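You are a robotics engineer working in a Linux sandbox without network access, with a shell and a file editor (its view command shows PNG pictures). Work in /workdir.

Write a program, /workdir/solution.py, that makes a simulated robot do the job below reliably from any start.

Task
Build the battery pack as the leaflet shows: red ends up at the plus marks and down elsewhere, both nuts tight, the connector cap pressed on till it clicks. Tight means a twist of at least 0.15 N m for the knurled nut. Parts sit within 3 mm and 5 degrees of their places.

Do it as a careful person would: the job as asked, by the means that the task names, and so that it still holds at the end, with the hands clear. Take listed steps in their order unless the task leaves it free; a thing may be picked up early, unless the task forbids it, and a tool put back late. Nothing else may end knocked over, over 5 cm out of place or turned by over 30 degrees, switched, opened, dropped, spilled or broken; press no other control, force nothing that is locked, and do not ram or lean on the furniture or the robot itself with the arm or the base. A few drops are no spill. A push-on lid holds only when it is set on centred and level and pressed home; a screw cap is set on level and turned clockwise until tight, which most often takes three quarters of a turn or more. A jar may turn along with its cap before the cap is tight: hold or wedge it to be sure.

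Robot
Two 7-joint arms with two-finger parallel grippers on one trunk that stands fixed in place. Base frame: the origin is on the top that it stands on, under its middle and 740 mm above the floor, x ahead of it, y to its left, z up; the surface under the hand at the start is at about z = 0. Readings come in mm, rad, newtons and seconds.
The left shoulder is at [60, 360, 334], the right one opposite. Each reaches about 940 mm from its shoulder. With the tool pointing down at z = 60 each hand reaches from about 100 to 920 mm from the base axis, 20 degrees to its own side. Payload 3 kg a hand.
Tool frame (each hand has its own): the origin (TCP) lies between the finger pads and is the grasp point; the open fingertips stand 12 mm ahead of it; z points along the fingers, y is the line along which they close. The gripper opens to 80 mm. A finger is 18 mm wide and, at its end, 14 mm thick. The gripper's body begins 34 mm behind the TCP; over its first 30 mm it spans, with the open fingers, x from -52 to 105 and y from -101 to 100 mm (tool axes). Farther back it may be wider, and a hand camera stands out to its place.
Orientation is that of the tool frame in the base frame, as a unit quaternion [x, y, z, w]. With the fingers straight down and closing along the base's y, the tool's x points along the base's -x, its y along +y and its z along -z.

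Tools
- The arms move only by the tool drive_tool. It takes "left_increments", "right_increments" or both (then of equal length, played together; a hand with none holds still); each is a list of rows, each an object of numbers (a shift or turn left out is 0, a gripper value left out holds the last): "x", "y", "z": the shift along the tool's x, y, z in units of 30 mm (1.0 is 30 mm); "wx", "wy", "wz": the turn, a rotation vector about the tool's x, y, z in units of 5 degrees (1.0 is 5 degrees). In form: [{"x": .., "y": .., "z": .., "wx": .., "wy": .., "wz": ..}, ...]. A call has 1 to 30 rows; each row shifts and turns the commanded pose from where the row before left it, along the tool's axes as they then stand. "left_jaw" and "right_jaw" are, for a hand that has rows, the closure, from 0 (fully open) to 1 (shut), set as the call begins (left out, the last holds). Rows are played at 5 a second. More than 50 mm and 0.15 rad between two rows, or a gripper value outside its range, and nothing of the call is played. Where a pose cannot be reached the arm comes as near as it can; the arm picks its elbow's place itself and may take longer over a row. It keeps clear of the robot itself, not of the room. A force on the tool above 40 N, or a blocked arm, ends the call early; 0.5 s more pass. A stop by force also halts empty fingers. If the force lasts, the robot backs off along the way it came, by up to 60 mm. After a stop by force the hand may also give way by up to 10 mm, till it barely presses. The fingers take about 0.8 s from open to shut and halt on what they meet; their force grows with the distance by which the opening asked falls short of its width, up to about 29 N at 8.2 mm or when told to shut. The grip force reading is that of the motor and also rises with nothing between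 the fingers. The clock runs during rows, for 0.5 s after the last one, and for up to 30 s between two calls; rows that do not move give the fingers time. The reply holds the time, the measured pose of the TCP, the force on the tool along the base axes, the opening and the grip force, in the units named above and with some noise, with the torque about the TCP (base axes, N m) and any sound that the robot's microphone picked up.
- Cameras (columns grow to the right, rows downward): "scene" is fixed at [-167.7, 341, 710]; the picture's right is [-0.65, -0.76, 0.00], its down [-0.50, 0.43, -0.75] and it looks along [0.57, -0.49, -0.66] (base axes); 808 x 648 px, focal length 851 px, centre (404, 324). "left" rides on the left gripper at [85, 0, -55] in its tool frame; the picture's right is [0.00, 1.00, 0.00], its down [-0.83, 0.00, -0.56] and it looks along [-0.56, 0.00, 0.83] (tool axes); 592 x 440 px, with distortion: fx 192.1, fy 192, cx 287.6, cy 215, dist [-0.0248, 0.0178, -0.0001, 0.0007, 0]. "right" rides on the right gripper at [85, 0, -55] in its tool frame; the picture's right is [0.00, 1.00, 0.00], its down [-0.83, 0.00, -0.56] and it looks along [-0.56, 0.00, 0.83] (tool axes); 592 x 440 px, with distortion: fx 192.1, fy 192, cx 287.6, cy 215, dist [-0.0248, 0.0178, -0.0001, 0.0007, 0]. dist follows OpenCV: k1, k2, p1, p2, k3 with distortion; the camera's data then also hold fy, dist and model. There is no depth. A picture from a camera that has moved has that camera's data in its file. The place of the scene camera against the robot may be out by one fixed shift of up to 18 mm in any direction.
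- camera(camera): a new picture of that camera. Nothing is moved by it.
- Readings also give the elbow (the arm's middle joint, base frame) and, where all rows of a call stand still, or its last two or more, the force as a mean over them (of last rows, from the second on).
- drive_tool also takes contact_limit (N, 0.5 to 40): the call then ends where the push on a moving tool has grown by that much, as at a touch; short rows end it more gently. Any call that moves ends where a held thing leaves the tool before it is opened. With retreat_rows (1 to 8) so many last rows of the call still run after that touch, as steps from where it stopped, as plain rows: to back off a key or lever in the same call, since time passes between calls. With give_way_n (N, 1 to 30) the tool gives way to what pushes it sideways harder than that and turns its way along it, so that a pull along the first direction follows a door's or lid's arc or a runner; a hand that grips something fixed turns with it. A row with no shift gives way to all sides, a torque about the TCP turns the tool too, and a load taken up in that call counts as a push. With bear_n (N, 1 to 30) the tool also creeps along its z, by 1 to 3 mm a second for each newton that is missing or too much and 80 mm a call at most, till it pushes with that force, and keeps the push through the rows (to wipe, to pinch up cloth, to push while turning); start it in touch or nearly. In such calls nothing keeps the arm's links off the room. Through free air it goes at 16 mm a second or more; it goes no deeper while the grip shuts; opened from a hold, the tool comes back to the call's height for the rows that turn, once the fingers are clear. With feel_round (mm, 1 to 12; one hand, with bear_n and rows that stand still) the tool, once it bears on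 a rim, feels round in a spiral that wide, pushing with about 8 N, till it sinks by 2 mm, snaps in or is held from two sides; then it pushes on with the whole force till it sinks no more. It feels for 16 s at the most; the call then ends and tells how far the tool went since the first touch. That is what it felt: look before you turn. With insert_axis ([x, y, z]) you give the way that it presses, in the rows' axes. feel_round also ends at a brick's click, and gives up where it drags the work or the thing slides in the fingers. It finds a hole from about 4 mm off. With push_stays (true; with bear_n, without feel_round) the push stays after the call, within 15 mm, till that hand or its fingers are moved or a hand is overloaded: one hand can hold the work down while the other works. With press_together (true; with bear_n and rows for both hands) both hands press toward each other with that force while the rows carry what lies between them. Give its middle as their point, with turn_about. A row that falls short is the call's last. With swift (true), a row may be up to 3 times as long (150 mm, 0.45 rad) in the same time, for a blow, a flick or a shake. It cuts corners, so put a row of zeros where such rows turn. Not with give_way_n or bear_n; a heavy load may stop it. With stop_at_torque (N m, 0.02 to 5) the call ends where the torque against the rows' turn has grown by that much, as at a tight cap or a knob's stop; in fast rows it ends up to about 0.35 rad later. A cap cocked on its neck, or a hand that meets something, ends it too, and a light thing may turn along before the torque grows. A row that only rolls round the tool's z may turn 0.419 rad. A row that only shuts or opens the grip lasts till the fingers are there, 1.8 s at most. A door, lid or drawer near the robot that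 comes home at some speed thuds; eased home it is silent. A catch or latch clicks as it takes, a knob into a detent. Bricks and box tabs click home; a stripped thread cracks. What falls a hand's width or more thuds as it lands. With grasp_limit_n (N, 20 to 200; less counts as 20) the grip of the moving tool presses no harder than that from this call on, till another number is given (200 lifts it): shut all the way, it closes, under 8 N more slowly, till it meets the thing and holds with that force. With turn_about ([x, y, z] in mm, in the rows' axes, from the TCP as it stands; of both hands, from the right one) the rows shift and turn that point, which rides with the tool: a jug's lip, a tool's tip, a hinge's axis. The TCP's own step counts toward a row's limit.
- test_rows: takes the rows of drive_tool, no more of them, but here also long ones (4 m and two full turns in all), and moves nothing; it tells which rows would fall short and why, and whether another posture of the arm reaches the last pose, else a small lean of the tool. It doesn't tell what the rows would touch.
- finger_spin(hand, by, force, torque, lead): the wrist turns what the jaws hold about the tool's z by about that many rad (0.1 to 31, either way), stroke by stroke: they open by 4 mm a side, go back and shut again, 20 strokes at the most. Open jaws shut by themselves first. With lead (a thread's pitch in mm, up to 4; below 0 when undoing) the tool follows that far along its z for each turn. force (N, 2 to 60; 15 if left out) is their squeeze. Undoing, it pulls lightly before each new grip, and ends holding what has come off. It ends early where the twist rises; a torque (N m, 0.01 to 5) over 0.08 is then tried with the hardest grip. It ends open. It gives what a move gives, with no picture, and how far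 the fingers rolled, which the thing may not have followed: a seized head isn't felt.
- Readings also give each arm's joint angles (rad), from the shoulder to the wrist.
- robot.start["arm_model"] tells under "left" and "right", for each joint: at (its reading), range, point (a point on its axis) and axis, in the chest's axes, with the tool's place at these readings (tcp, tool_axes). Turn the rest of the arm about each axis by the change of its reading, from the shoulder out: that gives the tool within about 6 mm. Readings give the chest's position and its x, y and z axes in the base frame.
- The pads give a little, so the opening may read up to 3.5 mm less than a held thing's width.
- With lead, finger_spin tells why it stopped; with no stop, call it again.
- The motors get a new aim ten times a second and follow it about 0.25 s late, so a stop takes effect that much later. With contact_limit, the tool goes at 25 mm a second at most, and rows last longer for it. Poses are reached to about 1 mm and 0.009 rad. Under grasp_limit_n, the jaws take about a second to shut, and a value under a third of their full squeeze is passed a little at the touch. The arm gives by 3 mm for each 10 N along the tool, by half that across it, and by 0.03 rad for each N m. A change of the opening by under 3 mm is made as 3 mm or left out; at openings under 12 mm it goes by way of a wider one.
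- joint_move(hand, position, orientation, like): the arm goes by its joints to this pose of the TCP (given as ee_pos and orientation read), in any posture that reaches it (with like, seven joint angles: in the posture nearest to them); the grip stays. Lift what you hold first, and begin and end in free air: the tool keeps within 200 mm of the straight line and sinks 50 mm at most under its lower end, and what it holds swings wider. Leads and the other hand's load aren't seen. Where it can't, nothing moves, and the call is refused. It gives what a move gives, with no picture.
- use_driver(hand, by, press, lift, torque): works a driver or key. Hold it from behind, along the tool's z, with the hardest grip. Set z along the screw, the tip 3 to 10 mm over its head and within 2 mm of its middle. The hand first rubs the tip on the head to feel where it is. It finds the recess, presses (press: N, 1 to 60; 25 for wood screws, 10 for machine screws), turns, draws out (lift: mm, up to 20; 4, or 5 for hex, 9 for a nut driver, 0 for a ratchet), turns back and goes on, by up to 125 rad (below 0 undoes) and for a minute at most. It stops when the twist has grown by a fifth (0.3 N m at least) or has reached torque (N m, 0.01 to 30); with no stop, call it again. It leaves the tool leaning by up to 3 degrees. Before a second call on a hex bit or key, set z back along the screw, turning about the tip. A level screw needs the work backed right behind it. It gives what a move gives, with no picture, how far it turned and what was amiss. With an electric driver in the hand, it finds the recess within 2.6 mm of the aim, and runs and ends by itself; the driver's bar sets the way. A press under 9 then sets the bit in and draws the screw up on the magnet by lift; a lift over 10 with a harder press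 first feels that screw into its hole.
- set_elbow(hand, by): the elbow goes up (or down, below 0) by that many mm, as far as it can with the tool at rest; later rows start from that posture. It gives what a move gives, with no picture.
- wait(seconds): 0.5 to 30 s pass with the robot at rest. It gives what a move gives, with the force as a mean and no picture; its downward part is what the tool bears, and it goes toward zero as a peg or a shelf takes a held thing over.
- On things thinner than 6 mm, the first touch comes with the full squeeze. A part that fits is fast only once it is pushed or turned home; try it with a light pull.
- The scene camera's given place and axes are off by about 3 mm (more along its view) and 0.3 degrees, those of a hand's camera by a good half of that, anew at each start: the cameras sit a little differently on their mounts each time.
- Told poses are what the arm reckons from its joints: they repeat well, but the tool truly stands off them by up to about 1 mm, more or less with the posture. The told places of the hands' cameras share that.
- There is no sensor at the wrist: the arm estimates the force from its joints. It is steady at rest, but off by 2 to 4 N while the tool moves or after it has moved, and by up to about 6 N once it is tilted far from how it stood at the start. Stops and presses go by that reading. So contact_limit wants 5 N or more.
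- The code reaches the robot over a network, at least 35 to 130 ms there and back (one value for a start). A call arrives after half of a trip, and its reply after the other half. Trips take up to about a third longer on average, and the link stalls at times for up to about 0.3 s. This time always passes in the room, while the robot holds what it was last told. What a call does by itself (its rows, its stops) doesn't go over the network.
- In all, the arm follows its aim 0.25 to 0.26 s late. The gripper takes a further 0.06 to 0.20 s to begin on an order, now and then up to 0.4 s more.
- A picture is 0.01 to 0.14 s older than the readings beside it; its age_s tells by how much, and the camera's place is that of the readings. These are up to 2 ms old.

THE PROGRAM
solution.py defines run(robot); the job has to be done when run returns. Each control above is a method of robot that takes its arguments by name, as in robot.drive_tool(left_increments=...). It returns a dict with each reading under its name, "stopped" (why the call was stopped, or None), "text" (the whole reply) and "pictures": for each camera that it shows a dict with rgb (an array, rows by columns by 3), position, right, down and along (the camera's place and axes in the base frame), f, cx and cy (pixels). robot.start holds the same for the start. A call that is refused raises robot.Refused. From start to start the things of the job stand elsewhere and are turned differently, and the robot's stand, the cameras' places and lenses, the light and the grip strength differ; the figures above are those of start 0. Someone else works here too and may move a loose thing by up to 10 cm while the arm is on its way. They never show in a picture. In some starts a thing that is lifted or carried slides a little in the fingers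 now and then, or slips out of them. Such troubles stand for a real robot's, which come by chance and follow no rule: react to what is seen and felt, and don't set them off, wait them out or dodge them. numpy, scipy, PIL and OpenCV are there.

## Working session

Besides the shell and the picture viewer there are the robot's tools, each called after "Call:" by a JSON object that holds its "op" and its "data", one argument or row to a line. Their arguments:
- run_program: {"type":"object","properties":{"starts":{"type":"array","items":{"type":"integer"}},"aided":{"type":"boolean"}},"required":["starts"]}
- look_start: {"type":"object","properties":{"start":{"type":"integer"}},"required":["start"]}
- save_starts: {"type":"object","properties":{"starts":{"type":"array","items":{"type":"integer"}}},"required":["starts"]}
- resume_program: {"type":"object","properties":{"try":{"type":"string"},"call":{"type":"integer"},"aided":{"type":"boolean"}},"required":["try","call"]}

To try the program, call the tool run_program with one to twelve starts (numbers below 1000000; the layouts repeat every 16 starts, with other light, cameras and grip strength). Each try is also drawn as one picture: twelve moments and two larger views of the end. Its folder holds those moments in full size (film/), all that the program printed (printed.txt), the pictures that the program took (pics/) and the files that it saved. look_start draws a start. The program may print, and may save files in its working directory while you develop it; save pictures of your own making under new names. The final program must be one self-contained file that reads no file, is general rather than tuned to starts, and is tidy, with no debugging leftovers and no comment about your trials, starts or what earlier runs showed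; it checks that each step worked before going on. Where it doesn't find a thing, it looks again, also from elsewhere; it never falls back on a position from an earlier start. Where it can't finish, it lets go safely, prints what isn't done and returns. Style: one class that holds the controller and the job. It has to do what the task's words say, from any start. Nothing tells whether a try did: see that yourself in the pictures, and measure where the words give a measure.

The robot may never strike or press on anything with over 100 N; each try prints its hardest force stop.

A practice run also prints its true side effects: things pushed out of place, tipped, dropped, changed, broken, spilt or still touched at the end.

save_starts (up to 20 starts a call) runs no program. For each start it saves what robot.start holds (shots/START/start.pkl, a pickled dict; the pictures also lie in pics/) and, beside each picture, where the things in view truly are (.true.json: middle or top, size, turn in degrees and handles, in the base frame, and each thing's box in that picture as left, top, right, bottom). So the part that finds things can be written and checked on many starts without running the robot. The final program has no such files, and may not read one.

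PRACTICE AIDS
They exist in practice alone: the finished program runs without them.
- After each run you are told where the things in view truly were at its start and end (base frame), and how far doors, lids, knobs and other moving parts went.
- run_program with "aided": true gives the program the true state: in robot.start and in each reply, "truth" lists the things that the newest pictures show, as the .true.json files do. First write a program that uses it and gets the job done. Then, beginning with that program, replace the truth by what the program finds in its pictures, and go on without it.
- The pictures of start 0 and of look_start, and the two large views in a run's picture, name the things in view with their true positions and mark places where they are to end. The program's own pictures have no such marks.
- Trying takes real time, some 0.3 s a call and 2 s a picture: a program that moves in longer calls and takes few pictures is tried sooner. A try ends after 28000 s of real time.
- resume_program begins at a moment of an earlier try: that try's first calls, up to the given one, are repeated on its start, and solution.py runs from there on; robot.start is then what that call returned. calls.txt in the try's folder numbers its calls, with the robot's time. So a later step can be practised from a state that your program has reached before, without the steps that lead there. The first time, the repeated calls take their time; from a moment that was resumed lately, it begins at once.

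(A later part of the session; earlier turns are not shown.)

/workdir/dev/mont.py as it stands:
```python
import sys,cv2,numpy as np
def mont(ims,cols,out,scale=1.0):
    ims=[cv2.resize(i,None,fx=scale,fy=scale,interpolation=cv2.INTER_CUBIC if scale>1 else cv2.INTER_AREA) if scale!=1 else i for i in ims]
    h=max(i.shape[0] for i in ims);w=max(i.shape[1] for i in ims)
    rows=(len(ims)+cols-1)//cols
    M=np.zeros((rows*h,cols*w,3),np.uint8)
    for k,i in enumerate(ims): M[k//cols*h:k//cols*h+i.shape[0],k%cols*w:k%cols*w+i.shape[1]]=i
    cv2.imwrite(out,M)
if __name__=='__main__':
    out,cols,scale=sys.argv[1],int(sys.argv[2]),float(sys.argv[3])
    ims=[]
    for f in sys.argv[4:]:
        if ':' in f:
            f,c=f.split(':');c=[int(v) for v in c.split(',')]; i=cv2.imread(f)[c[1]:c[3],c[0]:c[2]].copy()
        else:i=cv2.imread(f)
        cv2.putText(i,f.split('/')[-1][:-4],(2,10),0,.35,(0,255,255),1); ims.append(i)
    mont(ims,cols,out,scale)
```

Call:
{"op": "run_program", "data": {
  "starts": [32,34,38,39,42,44,46,41]
}}

```text
start 32: the program ran to its end; ended at 1745 s after 958 calls; force stops 0; side effects: none; picture: runs/035_start32/film.png
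truly, at the start (base frame, mm): lithium cell middle [362.0, 178.0, 47.0], turned -90.0 degrees; lithium cell middle [200.0, 8.0, 33.0], turned 132.0 degrees; lithium cell middle [514.0, 141.0, 9.0], turned -92.0 degrees; lithium cell middle [424.0, 132.0, 47.0], turned 120.0 degrees; lithium cell middle [362.0, 86.0, 47.0], turned -170.0 degrees; lithium cell middle [424.0, 86.0, 47.0], turned -100.0 degrees; lithium cell middle [447.0, -18.0, 47.0], turned -131.0 degrees; lithium cell middle [313.0, 72.0, 47.0], turned -133.0 degrees; rod sleeve middle [367.0, 230.0, 15.0], turned 177.0 degrees; contact bridge middle [248.0, -74.0, 22.0], turned 54.0 degrees; rod sleeve middle [274.0, -211.0, 29.0], turned 154.0 degrees; contact bridge middle [197.0, -370.0, 8.0], turned -136.0 degrees; cell collar middle [414.0, -304.0, 24.0], turned 93.0 degrees; pack cover middle [344.0, -272.0, 25.0], turned -90.0 degrees; knurled nut middle [195.0, 86.0, 10.0], turned 90.0 degrees; knurled nut middle [255.0, -5.0, 21.0], turned -90.0 degrees
truly, at the end (base frame, mm): lithium cell middle [329.0, -104.0, 52.0], turned -135.0 degrees; lithium cell middle [352.0, -104.0, 52.0], turned 116.0 degrees; lithium cell middle [329.0, -35.0, 52.0], turned -134.0 degrees; rod sleeve middle [340.0, -130.0, 55.0], turned 27.0 degrees; contact bridge middle [340.0, -47.0, 92.0], turned 90.0 degrees; contact bridge middle [340.0, -93.0, 92.0], turned 180.0 degrees; cell collar middle [341.0, -70.0, 80.0], turned 90.0 degrees; pack cover middle [340.0, -70.0, 93.0], turned -90.0 degrees; knurled nut middle [340.0, -130.0, 103.0], turned -20.0 degrees; knurled nut middle [340.0, -10.0, 103.0], turned -126.0 degrees; connector cap middle [340.0, -158.0, 39.0], turned -90.0 degrees; battery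 kit leaflet middle [593.0, -104.0, 133.0], turned -89.0 degrees; power plug middle [151.0, 704.0, 6.0], turned 90.0 degrees; cell holder middle [340.0, -84.0, 60.0], turned -90.0 degrees; wiring chart middle [523.0, 835.0, 133.0], turned -90.0 degrees; power plug middle [151.0, 660.0, 6.0], turned 90.0 degrees
t=1745 / the fingers have missed the bridge / the fingers have met something on the way down to the bridge / the fingers have missed the bridge / no way is found for the bridge / the left arm fell short: None / The pack is built.

start 34: the program ran to its end; ended at 1683 s after 896 calls; force stops 0; side effects: none; picture: runs/035_start34/film.png
truly, at the start (base frame, mm): lithium cell middle [312.0, 228.0, 47.0], turned -90.0 degrees; lithium cell middle [220.0, 134.0, 47.0], turned -104.0 degrees; lithium cell middle [452.0, -83.0, 24.0], turned 91.0 degrees; lithium cell middle [374.0, 182.0, 47.0], turned 120.0 degrees; lithium cell middle [312.0, 136.0, 47.0], turned -170.0 degrees; lithium cell middle [374.0, 136.0, 47.0], turned -100.0 degrees; lithium cell middle [360.0, -85.0, 47.0], turned 115.0 degrees; lithium cell middle [348.0, -121.0, 47.0], turned -109.0 degrees; rod sleeve middle [348.0, 276.0, 6.0], turned 175.0 degrees; contact bridge middle [164.0, 158.0, 22.0], turned -105.0 degrees; rod sleeve middle [384.0, 284.0, 15.0], turned -178.0 degrees; contact bridge middle [190.0, -306.0, 19.0], turned 38.0 degrees; cell collar middle [385.0, -244.0, 24.0], turned 93.0 degrees; pack cover middle [294.0, -222.0, 25.0], turned -90.0 degrees; knurled nut middle [141.0, 100.0, 7.0], turned -129.0 degrees; knurled nut middle [214.0, 20.0, 21.0], turned 76.0 degrees
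truly, at the end (base frame, mm): lithium cell middle [278.0, -32.0, 52.0], turned -45.0 degrees; lithium cell middle [278.0, -55.0, 52.0], turned 135.0 degrees; lithium cell middle [278.0, -9.0, 52.0], turned 119.0 degrees; lithium cell middle [278.0, 14.0, 52.0], turned 98.0 degrees; contact bridge middle [290.0, 2.0, 92.0], turned -90.0 degrees; contact bridge middle [290.0, -43.0, 92.0], turned 90.0 degrees; cell collar middle [290.0, -21.0, 80.0], turned 90.0 degrees; pack cover middle [289.0, -20.0, 93.0], turned -90.0 degrees; knurled nut middle [290.0, 40.0, 103.0], turned -155.0 degrees; knurled nut middle [289.0, -80.0, 103.0], turned 39.0 degrees; connector cap middle [289.0, -108.0, 39.0], turned 90.0 degrees; battery kit leaflet middle [564.0, -48.0, 133.0], turned -87.0 degrees; cell holder middle [290.0, -35.0, 60.0], turned -90.0 degrees; folded orange t-shirt middle [40.0, -1023.0, 31.0], turned -89.0 degrees; battery kit board middle [290.0, -20.0, 13.0], turned -90.0 degrees; folded orange t-shirt middle [48.0, -1018.0, 10.0], turned -91.0 degrees
t=1683 / the cell has slipped out of the fingers / the fingers have missed the nut / The pack is built.

start 38: the program ran to its end; ended at 2731 s after 1164 calls; force stops 0; side effects: none; picture: runs/035_start38/film.png
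truly, at the start (base frame, mm): lithium cell middle [362.0, 178.0, 47.0], turned -90.0 degrees; lithium cell middle [177.0, 67.0, 9.0], turned -76.0 degrees; lithium cell middle [438.0, -65.0, 47.0], turned -50.0 degrees; lithium cell middle [424.0, 132.0, 47.0], turned 120.0 degrees; lithium cell middle [362.0, 86.0, 47.0], turned -170.0 degrees; lithium cell middle [424.0, 86.0, 47.0], turned -100.0 degrees; lithium cell middle [503.0, 55.0, 9.0], turned -90.0 degrees; lithium cell middle [464.0, 148.0, 47.0], turned -35.0 degrees; rod sleeve middle [405.0, 229.0, 15.0], turned -35.0 degrees; contact bridge middle [189.0, -260.0, 15.0], turned 96.0 degrees; rod sleeve middle [275.0, 199.0, 29.0], turned -173.0 degrees; contact bridge middle [220.0, -88.0, 22.0], turned 99.0 degrees; cell collar middle [444.0, -203.0, 24.0], turned -85.0 degrees; pack cover middle [344.0, -272.0, 25.0], turned -90.0 degrees; knurled nut middle [265.0, 43.0, 21.0], turned -73.0 degrees; knurled nut middle [197.0, 14.0, 7.0], turned -12.0 degrees
truly, at the end (base frame, mm): lithium cell middle [328.0, -104.0, 52.0], turned -104.0 degrees; lithium cell middle [328.0, -81.0, 52.0], turned 0.0 degrees; lithium cell middle [328.0, -58.0, 52.0], turned -130.0 degrees; lithium cell middle [328.0, -35.0, 52.0], turned -36.0 degrees; contact bridge middle [339.0, -93.0, 92.0], turned -1.0 degrees; contact bridge middle [340.0, -47.0, 92.0], turned 89.0 degrees; cell collar middle [340.0, -70.0, 80.0], turned -91.0 degrees; pack cover middle [340.0, -70.0, 93.0], turned -91.0 degrees; knurled nut middle [339.0, -130.0, 103.0], turned -110.0 degrees; knurled nut middle [340.0, -10.0, 103.0], turned -86.0 degrees; connector cap middle [274.0, -191.0, 22.0], turned 161.0 degrees; cell holder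 middle [340.0, -84.0, 60.0], turned -91.0 degrees; battery kit board middle [340.0, -70.0, 13.0], turned -90.0 degrees; battery kit leaflet middle [606.0, -191.0, 133.0], turned -91.0 degrees; orange crew t-shirt middle [98.0, -650.0, 30.0], its own corners (two of the hem, then the upper outer ends) [[21.0, -629.0, 2.0], [87.0, -679.0, 5.0], [86.0, -736.0, 1.0], [43.0, -561.0, 1.0]], the middle of its top edge [197.0, -675.0, 9.0], 18% lying open; folded orange t-shirt middle [90.0, -1073.0, 31.0], turned -89.0 degrees
t=2731 / no way is found for the cell / no cell can be reached / the nut has not become tight / the nut has not become tight / the nut has not become tight / the nut has not become tight / the nut has not become tight / Traceback (most recent call last):

start 39: the program ran to its end; ended at 2502 s after 1249 calls; force stops 0; side effects: none; picture: runs/035_start39/film.png
truly, at the start (base frame, mm): lithium cell middle [362.0, 178.0, 47.0], turned -90.0 degrees; lithium cell middle [234.0, 109.0, 47.0], turned -77.0 degrees; lithium cell middle [502.0, -78.0, 24.0], turned -48.0 degrees; lithium cell middle [424.0, 132.0, 47.0], turned 120.0 degrees; lithium cell middle [362.0, 86.0, 47.0], turned -170.0 degrees; lithium cell middle [424.0, 86.0, 47.0], turned -100.0 degrees; lithium cell middle [492.0, -179.0, 33.0], turned 174.0 degrees; lithium cell middle [491.0, -140.0, 33.0], turned 17.0 degrees; rod sleeve middle [233.0, -127.0, 29.0], turned 126.0 degrees; contact bridge middle [277.0, -203.0, 22.0], turned -99.0 degrees; rod sleeve middle [226.0, -76.0, 29.0], turned 118.0 degrees; contact bridge middle [229.0, -302.0, 22.0], turned 57.0 degrees; cell collar middle [430.0, -268.0, 24.0], turned -90.0 degrees; pack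 cover middle [344.0, -272.0, 25.0], turned -90.0 degrees; knurled nut middle [227.0, 70.0, 21.0], turned 90.0 degrees; knurled nut middle [192.0, -47.0, 7.0], turned 71.0 degrees
truly, at the end (base frame, mm): lithium cell middle [329.0, -104.0, 52.0], turned -29.0 degrees; lithium cell middle [352.0, -36.0, 52.0], turned -137.0 degrees; lithium cell middle [495.0, -50.0, 9.0], turned -20.0 degrees; lithium cell middle [352.0, -105.0, 52.0], turned 135.0 degrees; lithium cell middle [352.0, -58.0, 52.0], turned -170.0 degrees; lithium cell middle [329.0, -58.0, 52.0], turned -113.0 degrees; lithium cell middle [329.0, -36.0, 52.0], turned 99.0 degrees; lithium cell middle [500.0, -110.0, 9.0], turned -7.0 degrees; rod sleeve middle [233.0, -127.0, 29.0], turned 126.0 degrees; contact bridge middle [240.0, -200.0, 22.0], turned -90.0 degrees; rod sleeve middle [226.0, -76.0, 29.0], turned 118.0 degrees; contact bridge middle [229.0, -302.0, 22.0], turned 57.0 degrees; cell collar middle [500.0, -399.0, 10.0], turned -134.0 degrees; pack cover middle [420.0, -261.0, 17.0], turned -90.0 degrees; knurled nut middle [227.0, 70.0, 21.0], turned 90.0 degrees; knurled nut middle [192.0, -47.0, 7.0], turned 71.0 degrees
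t=2502 / the cell has slipped out of the fingers / no cell can be reached / no cell can be reached / no cell can be reached / no cell can be reached / no cell can be reached / no cell can be reached / Not fitted: cell, cell, sleeve, sleeve, collar, bridge, bridge, cover, nut, nut, cap

start 42: the program ran to its end; ended at 1386 s after 706 calls; force stops 0; side effects: none; picture: runs/035_start42/film.png
truly, at the start (base frame, mm): lithium cell middle [362.0, 178.0, 47.0], turned -90.0 degrees; lithium cell middle [227.0, 238.0, 33.0], turned 161.0 degrees; lithium cell middle [482.0, 70.0, 33.0], turned 34.0 degrees; lithium cell middle [424.0, 132.0, 47.0], turned 120.0 degrees; lithium cell middle [362.0, 86.0, 47.0], turned -170.0 degrees; lithium cell middle [424.0, 86.0, 47.0], turned -100.0 degrees; lithium cell middle [440.0, -7.0, 47.0], turned 51.0 degrees; lithium cell middle [401.0, -230.0, 47.0], turned -118.0 degrees; rod sleeve middle [275.0, 199.0, 29.0], turned 170.0 degrees; contact bridge middle [265.0, -308.0, 22.0], turned 73.0 degrees; rod sleeve middle [192.0, -6.0, 6.0], turned 89.0 degrees; contact bridge middle [270.0, -158.0, 22.0], turned 15.0 degrees; cell collar middle [423.0, -112.0, 24.0], turned -92.0 degrees; pack cover middle [344.0, -272.0, 25.0], turned -90.0 degrees; knurled nut middle [268.0, 153.0, 21.0], turned -144.0 degrees; knurled nut middle [264.0, -15.0, 21.0], turned 77.0 degrees
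truly, at the end (base frame, mm): lithium cell middle [328.0, -104.0, 52.0], turned -61.0 degrees; lithium cell middle [329.0, -58.0, 52.0], turned -126.0 degrees; lithium cell middle [329.0, -35.0, 52.0], turned 68.0 degrees; lithium cell middle [328.0, -81.0, 52.0], turned -148.0 degrees; contact bridge middle [340.0, -93.0, 92.0], turned 90.0 degrees; contact bridge middle [340.0, -48.0, 92.0], turned 0.0 degrees; cell collar middle [340.0, -70.0, 80.0], turned -90.0 degrees; pack cover middle [340.0, -69.0, 93.0], turned -91.0 degrees; knurled nut middle [341.0, -10.0, 103.0], turned 177.0 degrees; knurled nut middle [340.0, -130.0, 103.0], turned 43.0 degrees; connector cap middle [339.0, -158.0, 39.0], turned 90.0 degrees; orange crew t-shirt middle [98.0, -650.0, 30.0], its own corners (two of the hem, then the upper outer ends) [[21.0, -629.0, 2.0], [87.0, -679.0, 5.0], [86.0, -736.0, 1.0], [43.0, -561.0, 1.0]], the middle of its top edge [197.0, -675.0, 9.0], 18% lying open; battery kit leaflet middle [615.0, -70.0, 133.0], turned -90.0 degrees; cell holder middle [340.0, -84.0, 60.0], turned -90.0 degrees; folded orange t-shirt middle [90.0, -1073.0, 31.0], turned -89.0 degrees; battery kit board middle [340.0, -70.0, 13.0], turned -90.0 degrees
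t=1386 / a sleeve is no longer where it was / The pack is built.

start 44: the program ran to its end; ended at 1409 s after 765 calls; force stops 0; side effects: none; picture: runs/035_start44/film.png
truly, at the start (base frame, mm): lithium cell middle [362.0, 228.0, 47.0], turned -90.0 degrees; lithium cell middle [227.0, 140.0, 47.0], turned -178.0 degrees; lithium cell middle [528.0, 215.0, 33.0], turned 76.0 degrees; lithium cell middle [424.0, 182.0, 47.0], turned 120.0 degrees; lithium cell middle [362.0, 136.0, 47.0], turned -170.0 degrees; lithium cell middle [424.0, 136.0, 47.0], turned -100.0 degrees; lithium cell middle [402.0, 12.0, 47.0], turned -109.0 degrees; lithium cell middle [324.0, 201.0, 47.0], turned -102.0 degrees; rod sleeve middle [294.0, 126.0, 29.0], turned -85.0 degrees; contact bridge middle [262.0, -170.0, 22.0], turned -90.0 degrees; rod sleeve middle [191.0, 237.0, 15.0], turned 162.0 degrees; contact bridge middle [198.0, -196.0, 17.0], turned -155.0 degrees; cell collar middle [431.0, -175.0, 24.0], turned -96.0 degrees; pack cover middle [344.0, -222.0, 25.0], turned -90.0 degrees; knurled nut middle [201.0, 95.0, 10.0], turned -91.0 degrees; knurled nut middle [284.0, 68.0, 21.0], turned 125.0 degrees
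truly, at the end (base frame, mm): lithium cell middle [329.0, -8.0, 52.0], turned -139.0 degrees; contact bridge middle [340.0, 3.0, 92.0], turned -91.0 degrees; contact bridge middle [339.0, -43.0, 92.0], turned 179.0 degrees; cell collar middle [340.0, -20.0, 80.0], turned -91.0 degrees; pack cover middle [340.0, -20.0, 93.0], turned -91.0 degrees; knurled nut middle [340.0, 40.0, 103.0], turned -18.0 degrees; knurled nut middle [339.0, -80.0, 103.0], turned 60.0 degrees; connector cap middle [339.0, -108.0, 39.0], turned -90.0 degrees; battery kit leaflet middle [601.0, -32.0, 133.0], turned -92.0 degrees; folded orange t-shirt middle [90.0, -1023.0, 31.0], turned -89.0 degrees; cell holder middle [340.0, -34.0, 60.0], turned -90.0 degrees; folded orange t-shirt middle [98.0, -1018.0, 10.0], turned -91.0 degrees; battery kit board middle [340.0, -20.0, 13.0], turned -90.0 degrees
t=1409 / the cell has slipped out of the fingers / the sleeve has slipped out of the fingers / The pack is built.

start 46: the program ran to its end; ended at 1352 s after 716 calls; force stops 0; side effects: none; picture: runs/035_start46/film.png
truly, at the start (base frame, mm): lithium cell middle [362.0, 178.0, 47.0], turned -90.0 degrees; lithium cell middle [288.0, 7.0, 47.0], turned -98.0 degrees; lithium cell middle [483.0, 16.0, 33.0], turned 75.0 degrees; lithium cell middle [424.0, 132.0, 47.0], turned 120.0 degrees; lithium cell middle [362.0, 86.0, 47.0], turned -170.0 degrees; lithium cell middle [424.0, 86.0, 47.0], turned -100.0 degrees; lithium cell middle [457.0, -37.0, 47.0], turned -153.0 degrees; lithium cell middle [406.0, -97.0, 47.0], turned -54.0 degrees; contact bridge middle [225.0, -164.0, 22.0], turned 107.0 degrees; rod sleeve middle [399.0, 227.0,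 15.0], turned -101.0 degrees; contact bridge middle [196.0, -295.0, 17.0], turned -129.0 degrees; cell collar middle [422.0, -290.0, 24.0], turned 78.0 degrees; pack cover middle [344.0, -272.0, 25.0], turned -90.0 degrees; knurled nut middle [238.0, 130.0, 21.0], turned -136.0 degrees; knurled nut middle [255.0, 82.0, 21.0], turned -11.0 degrees; connector cap middle [214.0, -111.0, 22.0], turned -10.0 degrees
truly, at the end (base frame, mm): contact bridge middle [339.0, -46.0, 92.0], turned 89.0 degrees; contact bridge middle [339.0, -92.0, 92.0], turned 89.0 degrees; pack cover middle [340.0, -70.0, 93.0], turned -90.0 degrees; knurled nut middle [339.0, -130.0, 103.0], turned -119.0 degrees; knurled nut middle [340.0, -10.0, 103.0], turned -50.0 degrees; connector cap middle [339.0, -158.0, 39.0], turned -90.0 degrees; orange crew t-shirt middle [98.0, -650.0, 30.0], its own corners (two of the hem, then the upper outer ends) [[21.0, -629.0, 2.0], [87.0, -679.0, 5.0], [86.0, -736.0, 1.0], [43.0, -561.0, 1.0]], the middle of its top edge [197.0, -675.0, 9.0], 18% lying open; battery kit leaflet middle [608.0, -78.0, 133.0], turned -90.0 degrees; cell holder middle [340.0, -84.0, 60.0], turned -90.0 degrees; folded orange t-shirt middle [90.0, -1073.0, 31.0], turned -89.0 degrees; battery kit board middle [340.0, -70.0, 13.0], turned -90.0 degrees; folded orange t-shirt middle [98.0, -1068.0, 10.0], turned -91.0 degrees
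t=1352 / the fingers have met something on the way down to the collar / The pack is built.

start 41: the program ran to its end; ended at 1438 s after 832 calls; force stops 0; side effects: none; picture: runs/035_start41/film.png
truly, at the start (base frame, mm): lithium cell middle [362.0, 178.0, 47.0], turned -90.0 degrees; lithium cell middle [219.0, 31.0, 47.0], turned 10.0 degrees; lithium cell middle [458.0, -33.0, 47.0], turned 86.0 degrees; lithium cell middle [424.0, 132.0, 47.0], turned 120.0 degrees; lithium cell middle [362.0, 86.0, 47.0], turned -170.0 degrees; lithium cell middle [424.0, 86.0, 47.0], turned -100.0 degrees; lithium cell middle [492.0, 1.0, 33.0], turned -76.0 degrees; lithium cell middle [495.0, -137.0, 33.0], turned 15.0 degrees; rod sleeve middle [227.0, 222.0, 15.0], turned -37.0 degrees; contact bridge middle [200.0, -207.0, 18.0], turned 119.0 degrees; rod sleeve middle [433.0, 238.0, 15.0], turned -98.0 degrees; contact bridge middle [221.0, -316.0, 22.0], turned -173.0 degrees; cell collar middle [430.0, -268.0, 24.0], turned -90.0 degrees; pack cover middle [344.0, -272.0, 25.0], turned -90.0 degrees; knurled nut middle [181.0, 100.0, 7.0], turned 105.0 degrees; knurled nut middle [275.0, -17.0, 21.0], turned 148.0 degrees
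truly, at the end (base frame, mm): lithium cell middle [328.0, -104.0, 52.0], turned -119.0 degrees; lithium cell middle [329.0, -35.0, 52.0], turned 99.0 degrees; lithium cell middle [329.0, -58.0, 52.0], turned -124.0 degrees; lithium cell middle [328.0, -81.0, 52.0], turned 164.0 degrees; contact bridge middle [340.0, -47.0, 92.0], turned 89.0 degrees; contact bridge middle [340.0, -92.0, 92.0], turned 179.0 degrees; cell collar middle [340.0, -70.0, 80.0], turned -91.0 degrees; pack cover middle [340.0, -69.0, 93.0], turned -90.0 degrees; knurled nut middle [339.0, -130.0, 103.0], turned -62.0 degrees; knurled nut middle [340.0, -10.0, 103.0], turned 118.0 degrees; connector cap middle [339.0, -158.0, 39.0], turned -90.0 degrees; orange crew t-shirt middle [98.0, -650.0, 30.0], its own corners (two of the hem, then the upper outer ends) [[21.0, -629.0, 2.0], [87.0, -679.0, 5.0], [86.0, -736.0, 1.0], [43.0, -561.0, 1.0]], the middle of its top edge [197.0, -675.0, 9.0], 18% lying open; battery kit leaflet middle [615.0, -70.0, 133.0], turned -90.0 degrees; cell holder middle [340.0, -84.0, 60.0], turned -90.0 degrees; folded orange t-shirt middle [90.0, -1073.0, 31.0], turned -89.0 degrees; battery kit board middle [340.0, -70.0, 13.0], turned -90.0 degrees
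t=1438 / the left arm fell short: None / the fingers have met something on the way down to the nut / The pack is built.
```

```bash
cd /workdir; cat dev/lg.sh; grep -n "Setback\|tighten\|finger\|examine\|near_place" runs/035_start38/log.txt | cut -c1-330 | head -70
```

```text
#!/bin/bash
# condensed log
grep -vE '^      (cell|bridge|sleeve|collar|cover|nut|cap)\[|find_base_again|take_up' $1 | sed -E 's/stops so far: [0-9]+, the hardest at [0-9]+ N( \| )?//; s/stopped in row [0-9]+ \((left|right) hand\): //; s/the (left|right) tool went since the first touch/went/; s/it sank and bears again, or is held from two sides/sank/; s/ +/ /g; s/\[ /[/g; s/-0\. /0 /g; s/ cpu[0-9]+//' | grep -vE '^ (drive_|joint_) .* w [0-9.]+ ?$' | cut -c1-170
161:Setback: no way is found for the cell
268:Setback: no cell can be reached
273:[627 922s cpu263 right] examine cell[11.5 11.5 11.5]  0.45
274:    near_place cell s0.24 e0.30 d[ -9.7   3.2   7.3  -0.7 -18.2  -0.1]
477:[1003 1404s cpu336 left] tighten nut[-60.    0.   62.5]
478:      finger [339.3  -9.2 110.9] F [-4.0, -1.2, 0.8] w 30.0 fingers rolled: 19.897 | strokes: 7
479:      finger [339.5  -9.6 109.5] F [-0.9, -2.9, 2.6] w 30.4 fingers rolled: 18.85 | strokes: 7
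480:      finger [340.   -9.5 110.8] F [0.2, -1.8, -0.9] w 30.7 fingers rolled: 4.294 | strokes: 4 | stopped: it turns too hard, or the strokes slip, at about 0.23 N m
495:[1035 1610s cpu338 left] tighten nut[60.   0.  62.5]
496:      finger [ 339.5 -129.2  113. ] F [-1.2, 0.7, 0.3] w 30.0 fingers rolled: 19.897 | strokes: 7
497:      finger [ 339.6 -129.1  112.5] F [-0.3, -0.1, 1.2] w 30.4 fingers rolled: 18.85 | strokes: 7
498:      finger [ 338.9 -128.1  115.4] F [-1.7, -1.4, 1.4] w 31.4 fingers rolled: 15.708 | strokes: 6
499:      finger [ 339.7 -128.7  117.2] F [-1.1, -1.7, 2.3] w 30.7 fingers rolled: 8.727 | strokes: 5 | stopped: it turns too hard, or the strokes slip, at about 0.22 N m
500:Setback: the nut has not become tight
506:[1057 1886s cpu343 left] examine nut[60.   0.  62.5]  0.45
507:    near_place nut s0.71 e0.76 d[-0.4 -0.6 -0.  -0.4  0.7  0. ]
509:[1065 1900s cpu344 left] tighten nut[60.   0.  62.5]
510:      finger [ 339.4 -128.4  111.4] F [-2.3, -1.6, 1.0] w 31.0 fingers rolled: 16.581 | strokes: 6
511:      finger [ 338.4 -128.7  114.6] F [-0.1, -2.2, -0.1] w 30.4 fingers rolled: 15.708 | strokes: 6
512:      finger [ 339.3 -129.3  116.5] F [0.2, -0.7, 1.8] w 31.0 fingers rolled: 15.708 | strokes: 6
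513:Setback: the nut has not become tight
519:[1086 2131s cpu349 left] examine nut[60.   0.  62.5]  0.45
520:    near_place nut s0.75 e0.78 d[-0.2  0.1  0.  -0.6  1.2  0. ]
522:[1095 2148s cpu350 left] tighten nut[60.   0.  62.5]
523:      finger [ 338.9 -128.6  112.5] F [-0.8, 0.3, 0.4] w 31.0 fingers rolled: 16.93 | strokes: 6
524:      finger [ 339.  -130.2  114.7] F [-3.3, -1.0, -0.2] w 30.0 fingers rolled: 15.708 | strokes: 6
525:      finger [ 339.2 -129.5  117.3] F [-1.0, -0.3, 1.4] w 31.0 fingers rolled: 15.533 | strokes: 6
526:Setback: the nut has not become tight
532:[1116 2376s cpu355 left] examine nut[60.   0.  62.5]  0.45
533:    near_place nut s0.74 e0.78 d[-0.2 -0.2 -0.3  0.   1.2  0. ]
535:[1125 2393s cpu357 left] tighten nut[60.   0.  62.5]
536:      finger [ 338.3 -128.2  115.7] F [0.1, -1.9, 0.0] w 31.0 fingers rolled: 20.071 | strokes: 7
537:      finger [ 339.5 -128.5  118.9] F [-1.4, 1.0, 3.3] w 31.0 fingers rolled: 15.708 | strokes: 6
538:Setback: the nut has not become tight
544:[1145 2558s cpu361 left] examine nut[60.   0.  62.5]  0.45
545:    near_place nut s0.71 e0.75 d[-0.3  0.1 -0.4 -0.2  1.4  0. ]
547:[1151 2573s cpu362 left] tighten nut[60.   0.  62.5]
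548:      finger [ 339.3 -129.2  114.6] F [-2.4, -1.8, 0.1] w 31.4 fingers rolled: 20.071 | strokes: 7
549:      finger [ 339.2 -128.6  116.9] F [0.6, -0.2, 2.2] w 31.0 fingers rolled: 15.708 | strokes: 6
550:Setback: the nut has not become tight
```

```bash
cd /workdir; grep -n "Setback" runs/035_start39/log.txt | head -4; dev/lg.sh runs/035_start39/log.txt | cut -c1-200 | head -120
```

```text
44:Setback: the cell has slipped out of the fingers
200:Setback: no cell can be reached
228:Setback: no cell can be reached
256:Setback: no cell can be reached
[0 0s None] begin
[8 12s right] look_at_base 
[24 34s right] withdraw
[31 48s left] look_at_base 
[50 74s left] survey 
[75 94s left] inspect cell[501. -78.2 23.9] up[0.9 0 0.5]
[81 133s left] inspect cell[424.2 132.2 46.5] up[0 0 -1.]
[87 147s left] inspect cap[283.1 -116.7 21.5] up[0. 0 1.]
[93 162s left] inspect nut[227.2 70.4 21. ] up[0 0 1.]
[100 179s left] inspect nut[192.1 -46.7 7. ] up[0. 0 1.]
 base [340.1 -69.7 40.3 0 0.1 -90. ] missing {} clutter 40437
[108 196s left] pick cell[490.9 -139.6 32.5] up[0. 0 1.] grip([490.8 -139.6 67. ] -31/0 w18 o30 c0.0) 
 pick.refit cell e0.64 c0.94 s0.61 d[-0.2 0.3 0 0 0. 0 ]
[120 231s left] fit_in cell[-34.5 -11.5 11.5] [328.6 -35.2 62.9]
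 drive_ [490.3 -139.2 185.4] F [1.4, 0.6, -1.2] w 0.0 the held thing left the tool
Setback: the cell has slipped out of the fingers
[122 233s left] recover
[122 233s left] withdraw
[139 259s left] examine cell[-34.5 -11.5 11.5] 0.45
 near_place cell s0.11 e0.30 d[9.5 -4.4 6.9 2.7 14.1 -0.3]
[139 259s left] examine cell[-34.5 11.5 11.5] 0.45
 near_place cell s0.11 e0.26 d[0.8 -4.4 -1.5 -0.3 -4. 0 ]
[139 259s left] examine cell[-11.5 -11.5 11.5] 0.45
 near_place cell s0.10 e0.34 d[0.2 -3.8 9.4 11.4 1.5 0.1]
[139 259s left] examine cell[-11.5 11.5 11.5] 0.45
 near_place cell s0.10 e0.34 d[-0.3 -3.3 9.8 10.5 -1.5 -0.1]
[139 259s left] survey 
[164 290s left] inspect cell[495.5 -49.7 9. ] up[1. 0 0.]
[170 326s left] inspect cell[500.8 -109.7 9. ] up[1. 0. 0.]
 base [340.1 -69.6 40.3 0 0.1 -90.2] missing {} clutter 20865
[178 339s left] pick cell[491.7 -178.3 32.5] up[0. 0 1.] grip([491.7 -178.3 67. ] -26/0 w18 o30 c0.0) 
 pick.refit cell e0.64 c0.86 s0.58 d[-0.1 -0.1 0 0. 0 0. ]
[189 360s left] fit_in cell[-34.5 -11.5 11.5] [328.7 -35. 62.9]
 held cell s0.55 d[0.6 0.3 -0.4 0 0 0 ]
 fit_in.fit base e0.76 c0.68 s0.59 d[-0.1 -0.4 0. 0 0 0.1]
[201 378s left] confirm cell[-34.5 -11.5 11.5]
 judge.fit cell e0.76 c0.95 s0.73 d[0.6 0.9 0. 0. 0. 0. ]
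[202 378s left] withdraw
[211 392s right] pick cell[234.2 109.3 46.5] up[0. 0. 1.] grip([234.1 109.3 81. ] 46/0 w18 o30 c0.0) 
 pick.refit cell e0.68 c0.96 s0.66 d[-0.2 -0.7 0 0. 0. 0. ]
[223 408s right] fit_in cell[-34.5 11.5 11.5] [351.7 -35.1 62.9]
 held cell s0.50 d[-0.4 0.5 -0.5 0 0 0. ]
 fit_in.fit base e0.69 c0.93 s0.65 d[-0.3 -0.2 0 0. 0. 0.4]
[235 425s right] confirm cell[-34.5 11.5 11.5]
 judge.fit cell e0.85 c0.94 s0.81 d[-1.5 -0.3 0 0 0 0. ]
[238 425s right] pick cell[424. 86. 46.5] up[0. 0. -1.] grip([424. 86. 81.] 103/0 w18 o30 c0.0) 
 pick.refit cell e0.60 c0.67 s0.46 d[0.4 -0.5 0 0. 0 0 ]
[251 443s right] fit_in cell[-11.5 -11.5 11.5] [328.8 -58.4 63. ]
 held cell s0.61 d[-0.3 0.2 0.2 0. 0. 0 ]
 fit_in.fit base e0.71 c0.83 s0.62 d[-0.3 -0.3 0. 0 0 0.1]
 drive_ [329.7 -58.8 106.7] F [0.2, -2.1, -1.5] w 17.1 touch
 drive_* [330.2 -55.7 85. ] F [0.6, -2.2, 3.1] w 17.1 went: [0.6, 2.6, -1.2] | sank
[265 474s right] confirm cell[-11.5 -11.5 11.5]
 judge.fit cell e0.63 c0.89 s0.58 d[0.4 -0.8 0 0. 0. 0. ]
[268 474s right] pick cell[362.3 86.5 46.5] up[0 0. -1.] grip([362.3 86.5 81. ] 85/0 w18 o30 c0.0) 
 pick.refit cell e0.68 c0.64 s0.51 d[0.1 -0.7 0 0. 0 0 ]
[277 486s right] fit_in cell[-11.5 11.5 11.5] [351.8 -58.5 62.9]
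 held cell s0.54 d[0.2 0.2 0.2 0. 0 0. ]
 fit_in.fit base e0.69 c0.89 s0.63 d[0.6 0.4 0. 0. 0 -0.2]
[286 499s right] confirm cell[-11.5 11.5 11.5]
 judge.fit cell e0.59 c0.89 s0.54 d[0.4 -0.8 0 0 0 0. ]
[289 499s right] pick cell[362.4 178.3 46.5] up[0 0. -1.] grip([362.4 178.3 81. ] 30/0 w18 o30 c0.0) 
 pick.refit cell e0.66 c0.78 s0.55 d[0.2 -0.3 0 0. 0 0. ]
[299 512s right] fit_in cell[34.5 -11.5 11.5] [328.6 -104.4 62.9]
 held cell s0.56 d[0.3 0.3 0.3 0. 0 0 ]
 fit_in.fit base e0.62 c0.83 s0.55 d[0.2 0.3 0 0. 0 0. ]
[311 530s right] confirm cell[34.5 -11.5 11.5]
 judge.fit cell e0.47 c0.89 s0.44 d[0.5 -1. 0 0 0 0 ]
[314 530s right] pick cell[424.3 132.4 46.5] up[0. 0 -1.] grip([424.3 132.4 81. ] 0/0 w18 o30 c0.0) 
 pick.refit cell e0.62 c0.69 s0.49 d[0.2 -0.3 0 0 0 0. ]
[324 544s right] fit_in cell[34.5 11.5 11.5] [351.6 -104.5 62.9]
 held cell s0.59 d[0.8 0.5 0.9 0 0 0. ]
 fit_in.fit base e0.70 c0.90 s0.65 d[0.2 -0.1 0 0 0 0.3]
[332 557s right] confirm cell[34.5 11.5 11.5]
 judge.fit cell e0.80 c0.62 s0.59 d[-0.8 -0.6 0 0 0 0. ]
[335 557s right] pick cap[283.1 -116.6 21.5] up[0 0 1.] grip([283.1 -116.6 29.2] 169/15 w21 o37 c3.3) 
 pick.refit cap e0.71 c0.68 s0.55 d[-0.1 -0.9 0 0. 0. 0.8]
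[349 589s right] put_down [440. -140. 21.5]
 held cap s0.13 d[-0.2 0. 0.1 0. 0. 0. ]
 drive_ [440. -139.9 29.5] F [0.4, -1.6, 0.7] w 22.9 touch
 put_down.refit cap e0.81 c0.70 s0.64 d[0.2 0.7 0 0. 0. -23.9]
[358 603s right] inspect cap[440.2 -139.3 21.5] up[0. 0 1.]
[366 613s right] pick collar[429.8 -267.6 24. ] up[0 0. 1.] grip([429.8 -267.6 29.2] 89/15 w52 o64 c0.3) 
 pick.refit collar e0.70 c0.97 s0.69 d[-0.3 -0.2 0 0 0. 0 ]
[375 645s right] put_down [500. -400. 10.]
 held collar s0.41 d[0.3 -0.1 0.1 -0.8 -0.2 -0.4]
 drive_ [499.3 -399.1 16.3] F [0.4, -0.8, 1.8] w 51.3 touch
 put_down.refit collar e0.70 c0.93 s0.66 d[-0.2 1.1 0. 0 0. 0.5]
[384 659s right] withdraw
[393 684s left] pick bridge[277. -202.7 21.5] up[0 0 1.] grip([277. -202.7 33. ] -98/0 w13 o25 c0.0) 
 pick.refit bridge e0.70 c0.92 s0.66 d[0 -0.1 0. 0 0. -0.4]
[403 699s left] put_down [240. -200. 21.5]
 held bridge s0.51 d[0 -0.1 0.1 0. 0. 0. ]
 drive_ [240. -200.4 32.9] F [1.1, 0.3, 0.7] w 13.0 touch
 put_down.refit bridge e0.74 c0.89 s0.68 d[0 0.2 0. 0 0. 0. ]
[414 712s left] pick cover[344. -271.8 25.1] up[0 0. 1.] grip([344. -271.8 35.4] -90/0 w52 o64 c0.0) 
 pick.refit cover e0.65 c0.71 s0.51 d[0.3 0.3 0 0. 0. 0. ]
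[428 742s left] put_down [420. -260. 17.]
 held cover s0.51 d[-0.2 0 0. 0.2 -0.6 0.1]
 drive_ [419.9 -260.3 27.3] F [2.8, 0.1, 2.9] w 50.8 touch
 put_down.refit cover e0.55 c0.62 s0.41 d[0 -0.2 0. 0 0. -0.2]
Setback: no cell can be reached
[436 754s left] recover
[436 754s left] withdraw
[453 789s left] examine cell[11.5 -11.5 11.5] 0.45
 near_place cell s0.12 e0.30 d[9.8 7.7 15.8 9.8 4. 0.3]
[453 789s left] examine cell[11.5 11.5 11.5] 0.45
 near_place cell s0.14 e0.32 d[-8.5 6.1 7.4 0.9 15.3 -0.1]
[453 789s left] survey 
[478 816s left] inspect cell[495.4 -49.6 9. ] up[1. 0 0.]
[484 851s left] inspect cell[501. -109.8 9. ] up[1. 0 0.]
 base [340.4 -69.3 40.3 0 0.1 -90.1] missing {} clutter 18371
Setback: no cell can be reached
[490 866s left] recover
[490 866s left] withdraw
[507 904s left] examine cell[11.5 -11.5 11.5] 0.45
 near_place cell s0.12 e0.29 d[11.9 7.5 13.5 -0.7 -16.9 -0.1]
[507 904s left] examine cell[11.5 11.5 11.5] 0.45
 near_place cell s0.12 e0.33 d[-10.7 3.4 6.9 -0.1 0.7 0. ]
[507 904s left] survey 
```

```bash
cd /workdir; for f in runs/03[2-5]_start*/log.txt; do echo $f; grep -h "^      finger" $f | sed -E 's/ +/ /g; s/F \[[^]]*\]//; s/fingers rolled/r/; s/it turns too hard, or the strokes slip/HARD/; s/finger \[ ?[0-9.]+ +-?[0-9.]+ +/z/; s/\| strokes: /s/' | cut -c1-90 | tr '\n' ';'; echo; done
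```

```text
runs/032_start14/log.txt
 z111. ]  w 30.9 r: 19.199 s7; z111.6]  w 30.9 r: 3.84 s4 | stopped: the twist at the wrist rose to the torque asked for;
runs/033_start17/log.txt

runs/033_start19/log.txt
 z109.1]  w 35.1 r: 15.184 s6 | stopped: the grip shut on nothing;
runs/033_start21/log.txt
 z113.6]  w 30.9 r: 18.5 s7; z110.9]  w 30.9 r: 15.708 s6; z110.3]  w 30.7 r: 3.979 s4 | stopped: the twist at the wrist rose to the torque asked fo; z110. ]  w 31.5 r: 20.071 s7; z111.6]  w 51.0 r: 15.708 s6; z113.2]  w 30.8 r: 8.011 s5 | stopped: the twist at the wrist rose to the torque asked fo;
runs/033_start30/log.txt
 z114.9]  w 31.2 r: 19.024 s7; z112.5]  w 31.2 r: 18.675 s7; z111.8]  w 30.8 r: 4.224 s5 | stopped: the twist at the wrist rose to the torque asked fo; z112.5]  w 30.0 r: 19.199 s7; z110.5]  w 31.2 r: 18.675 s7; z110.3]  w 30.4 r: 15.708 s6; z111.4]  w 30.8 r: 4.573 s4 | stopped: the twist at the wrist rose to the torque asked fo;
runs/034_start17/log.txt
 z116.5]  w 31.0 r: 16.581 s6; z111.7]  w 51.1 r: 19.722 s7; z110.9]  w 30.8 r: 2.443 s3 | stopped: HARD, at about 0.23 N m; z112.5]  w 31.0 r: 19.722 s7; z110. ]  w 30.0 r: 15.708 s6; z110.3]  w 31.2 r: 4.992 s4 | stopped: HARD, at about 0.24 N m;
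runs/035_start32/log.txt
 z113.5]  w 30.0 r: 19.897 s7; z111.7]  w 31.0 r: 15.708 s6; z112. ]  w 30.8 r: 4.119 s4 | stopped: the twist at the wrist rose to the torque asked fo; z112.2]  w 30.1 r: 19.548 s7; z112.5]  w 31.0 r: 15.708 s6; z111.5]  w 30.7 r: 3.386 s5 | stopped: the twist at the wrist rose to the torque asked fo;
runs/035_start34/log.txt
 z111.7]  w 31.1 r: 17.279 s7; z108.6]  w 31.1 r: 18.85 s7; z108.2]  w 31.1 r: 6.912 s5 | stopped: the twist at the wrist rose to the torque asked fo; z111.9]  w 30.1 r: 18.151 s7; z112.6]  w 31.1 r: 15.708 s6; z112.7]  w 30.1 r: 10.385 s6 | stopped: the twist at the wrist rose to the torque asked f;
runs/035_start38/log.txt
 z110.9]  w 30.0 r: 19.897 s7; z109.5]  w 30.4 r: 18.85 s7; z110.8]  w 30.7 r: 4.294 s4 | stopped: HARD, at about 0.23 N m; z113. ]  w 30.0 r: 19.897 s7; z112.5]  w 30.4 r: 18.85 s7; z115.4]  w 31.4 r: 15.708 s6; z117.2]  w 30.7 r: 8.727 s5 | stopped: HARD, at about 0.22 N m; z111.4]  w 31.0 r: 16.581 s6; z114.6]  w 30.4 r: 15.708 s6; z116.5]  w 31.0 r: 15.708 s6; z112.5]  w 31.0 r: 16.93 s6; z114.7]  w 30.0 r: 15.708 s6; z117.3]  w 31.0 r: 15.533 s6; z115.7]  w 31.0 r: 20.071 s7; z118.9]  w 31.0 r: 15.708 s6; z114.6]  w 31.4 r: 20.071 s7; z116.9]  w 31.0 r: 15.708 s6;
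runs/035_start39/log.txt

runs/035_start41/log.txt
 z111.6]  w 30.1 r: 19.199 s7; z108.6]  w 31.0 r: 15.708 s6; z108.2]  w 31.0 r: 4.294 s4 | stopped: the twist at the wrist rose to the torque asked fo; z112.5]  w 31.4 r: 18.85 s7; z110.6]  w 31.0 r: 18.675 s7; z110.4]  w 31.0 r: 4.747 s4 | stopped: the twist at the wrist rose to the torque asked fo;
runs/035_start42/log.txt
 z111.1]  w 30.0 r: 17.628 s7; z108.9]  w 31.2 r: 18.85 s7; z108.4]  w 31.0 r: 1.641 s3 | stopped: the twist at the wrist rose to the torque asked fo; z111.3]  w 31.6 r: 19.897 s7; z110.9]  w 31.2 r: 15.708 s6; z112.2]  w 31.2 r: 7.697 s5 | stopped: HARD, at about 0.24 N m;
runs/035_start44/log.txt
 z112.4]  w 31.3 r: 17.453 s7; z109.9]  w 31.3 r: 15.882 s6; z109.5]  w 31.0 r: 7.191 s5 | stopped: the twist at the wrist rose to the torque asked fo; z113. ]  w 30.1 r: 19.897 s7; z110.1]  w 30.2 r: 18.85 s7; z111.6]  w 31.1 r: 4.102 s4 | stopped: the twist at the wrist rose to the torque asked fo;
runs/035_start46/log.txt
 z113.4]  w 31.2 r: 18.5 s7; z112.6]  w 31.2 r: 18.85 s7; z115.5]  w 30.0 r: 15.708 s6; z117.8]  w 31.5 r: 4.573 s4 | stopped: the twist at the wrist rose to the torque asked fo; z113.4]  w 31.2 r: 16.581 s6; z113.1]  w 31.2 r: 18.675 s7; z113.5]  w 30.8 r: 4.294 s4 | stopped: HARD, at about 0.23 N m;
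```

```bash
cd /workdir; ls runs/035_start39/st runs/035_start38/st | tr '\n' ' '; cat dev/t30.py; cat dev/lib.py; sed -n 1030,1045p runs/035_start38/calls.txt | cut -c1-150
```

```text
runs/035_start38/st: 0114.pkl 0141.pkl 0167.pkl 0194.pkl 0217.pkl 0243.pkl 0269.pkl 0297.pkl 0320.pkl 0356.pkl 0411.pkl 0436.pkl 0457.pkl 0483.pkl 0505.pkl 0530.pkl 0553.pkl 0584.pkl 0611.pkl 0658.pkl 0680.pkl 0706.pkl 0731.pkl 0754.pkl 0796.pkl 0825.pkl 0847.pkl 0907.pkl 0931.pkl 0957.pkl 0978.pkl 1008.pkl  runs/035_start39/st: 0106.pkl 0176.pkl 0202.pkl 0236.pkl 0266.pkl 0287.pkl 0312.pkl 0333.pkl 0364.pkl 0384.pkl 0412.pkl 0436.pkl 0490.pkl 0544.pkl 0598.pkl 0652.pkl 0706.pkl 0760.pkl 0814.pkl 0868.pkl 0922.pkl 0976.pkl 1030.pkl 1084.pkl 1138.pkl 1192.pkl 1246.pkl # dry run from saved states:  t30.py RUN:N ...
exec(open('t8.py').read().split('for s in map')[0])
for a in sys.argv[1:]:
    run,n=a.split(':');s=state(run,int(n));t0=time.time();b=D(R);b.log=[]
    b.base,b.leaflet,b.parts,b.clutter,b.steps=s.base,s.leaflet,s.parts,s.clutter,s.steps;b.take_up('left');dry(b,a)
import sys,pickle,glob,time
sys.path.insert(0,'/workdir/dev')
exec(''.join(open(f).read() for f in sorted(glob.glob('/workdir/src/[a-e]_*.py'))))
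from mont import mont
np.set_printoptions(precision=2,suppress=True,linewidth=200)
def loadviews(f,mounts=None):
    P=pickle.load(open(f,'rb'));V=[];T={}
    for p in P:
        for t in p.get('truth') or []: T[(t['name'],tuple(t['centre']))]=t
        if p['cam']=='scene':continue
        h=p['cam']
        if isinstance(p['right'],tuple): p['left_pose']=p['left'];p['right_pose']=p['right'];p['right']=np.cross(p['down'],p['along'])
        v=make_view(p,h,mounts[h] if mounts else pose(),pose(*p[h+'_pose']),p.get(h+'_w',80),0);v.tag=p['tag'];v.tool=pose(*p[h+'_pose']);V.append(v)
    return V,list(T.values())
PAL=np.array([(200,120,40),(120,170,210),(200,200,200),(0,170,0),(0,0,220),(0,130,255),(0,255,255),(60,0,60)],np.uint8)
def bgr(v): return np.clip(v.image[:,:,::-1],0,255).astype(np.uint8)
def overlay(v,t,size=260,others=(),gain=1.3,pad=14):
    uv=project(v,carry(t.pose,SHAPES[t.kind].corners));c=(uv.max(0)+uv.min(0))/2;s=size/((uv.max(0)-uv.min(0)).max()+pad)
    M=np.array([[s,0,size/2-s*c[0]],[0,s,size/2-s*c[1]]]);im=cv2.warpAffine(bgr(v),M,(size,size),flags=cv2.INTER_CUBIC);im=(255*(im/255.)**(1/gain)).astype(np.uint8)
    P,D=visible_edges(v,t,others)
    if len(P):
        o,pl,_=match_edges(v,P,D,1.5)
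        for u,k in zip(project(v,P),pl*np.exp(-(o/.9)**2)): cv2.circle(im,tuple(np.round((M@np.r_[u,1])*16).astype(int).tolist()),16,(0,255,0) if k>.4 else (255,0,255),-1,cv2.LINE_AA,4)
    return im
def tw(M): return np.r_[M[:3,3],np.degrees(Rotation.from_matrix(M[:3,:3]).as_rotvec())]
def vw(run,n):
    d=pickle.load(open(glob.glob('/workdir/runs/%s/vw/%04d.pkl'%(run,n))[0],'rb'));v=SimpleNamespace(**d)
    v.colours=cv2.imdecode(d['colours'],0);v.image=cv2.imdecode(d['image'],1).astype(np.float32);v.gaps={};v.n=n;return v
def vws(run,a,b):
    return [vw(run,int(f[-8:-4])) for f in sorted(glob.glob('/workdir/runs/%s/vw/*.pkl'%run)) if a<=int(f[-8:-4])<=b]
def state(run,n):
    b=PackBuilder.__new__(PackBuilder);b.__dict__.update(pickle.load(open(glob.glob('/workdir/runs/%s/st/%04d.pkl'%(run,n))[0],'rb')));return b
def ortho(v,z,x0,x1,y0,y1,s=2):
    X,Y=np.meshgrid(np.arange(x1,x0,-1/s),np.arange(y1,y0,-1/s),indexing='ij');uv=project(v,np.stack([X,Y,0*X+z],-1)).astype(np.float32)
    return cv2.remap(bgr(v),uv,None,cv2.INTER_CUBIC),cv2.remap(v.colours,uv,None,cv2.INTER_NEAREST,borderValue=7)
1030 1599.9 s drive_tool
1031 1600.9 s drive_tool
1032 1601.8 s drive_tool
1033 1603.1 s drive_tool
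1034 1609.1 s drive_tool
1035 1610.2 s drive_tool
1036 1670.8 s finger_spin
1037 1740.3 s finger_spin
1038 1804.0 s finger_spin
1039 1854.6 s finger_spin
1040 1855.8 s drive_tool
1041 1856.0 s test_rows
1042 1862.3 s drive_tool
1043 1865.0 s joint_move
1044 1866.4 s drive_tool
1045 1866.6 s test_rows
```

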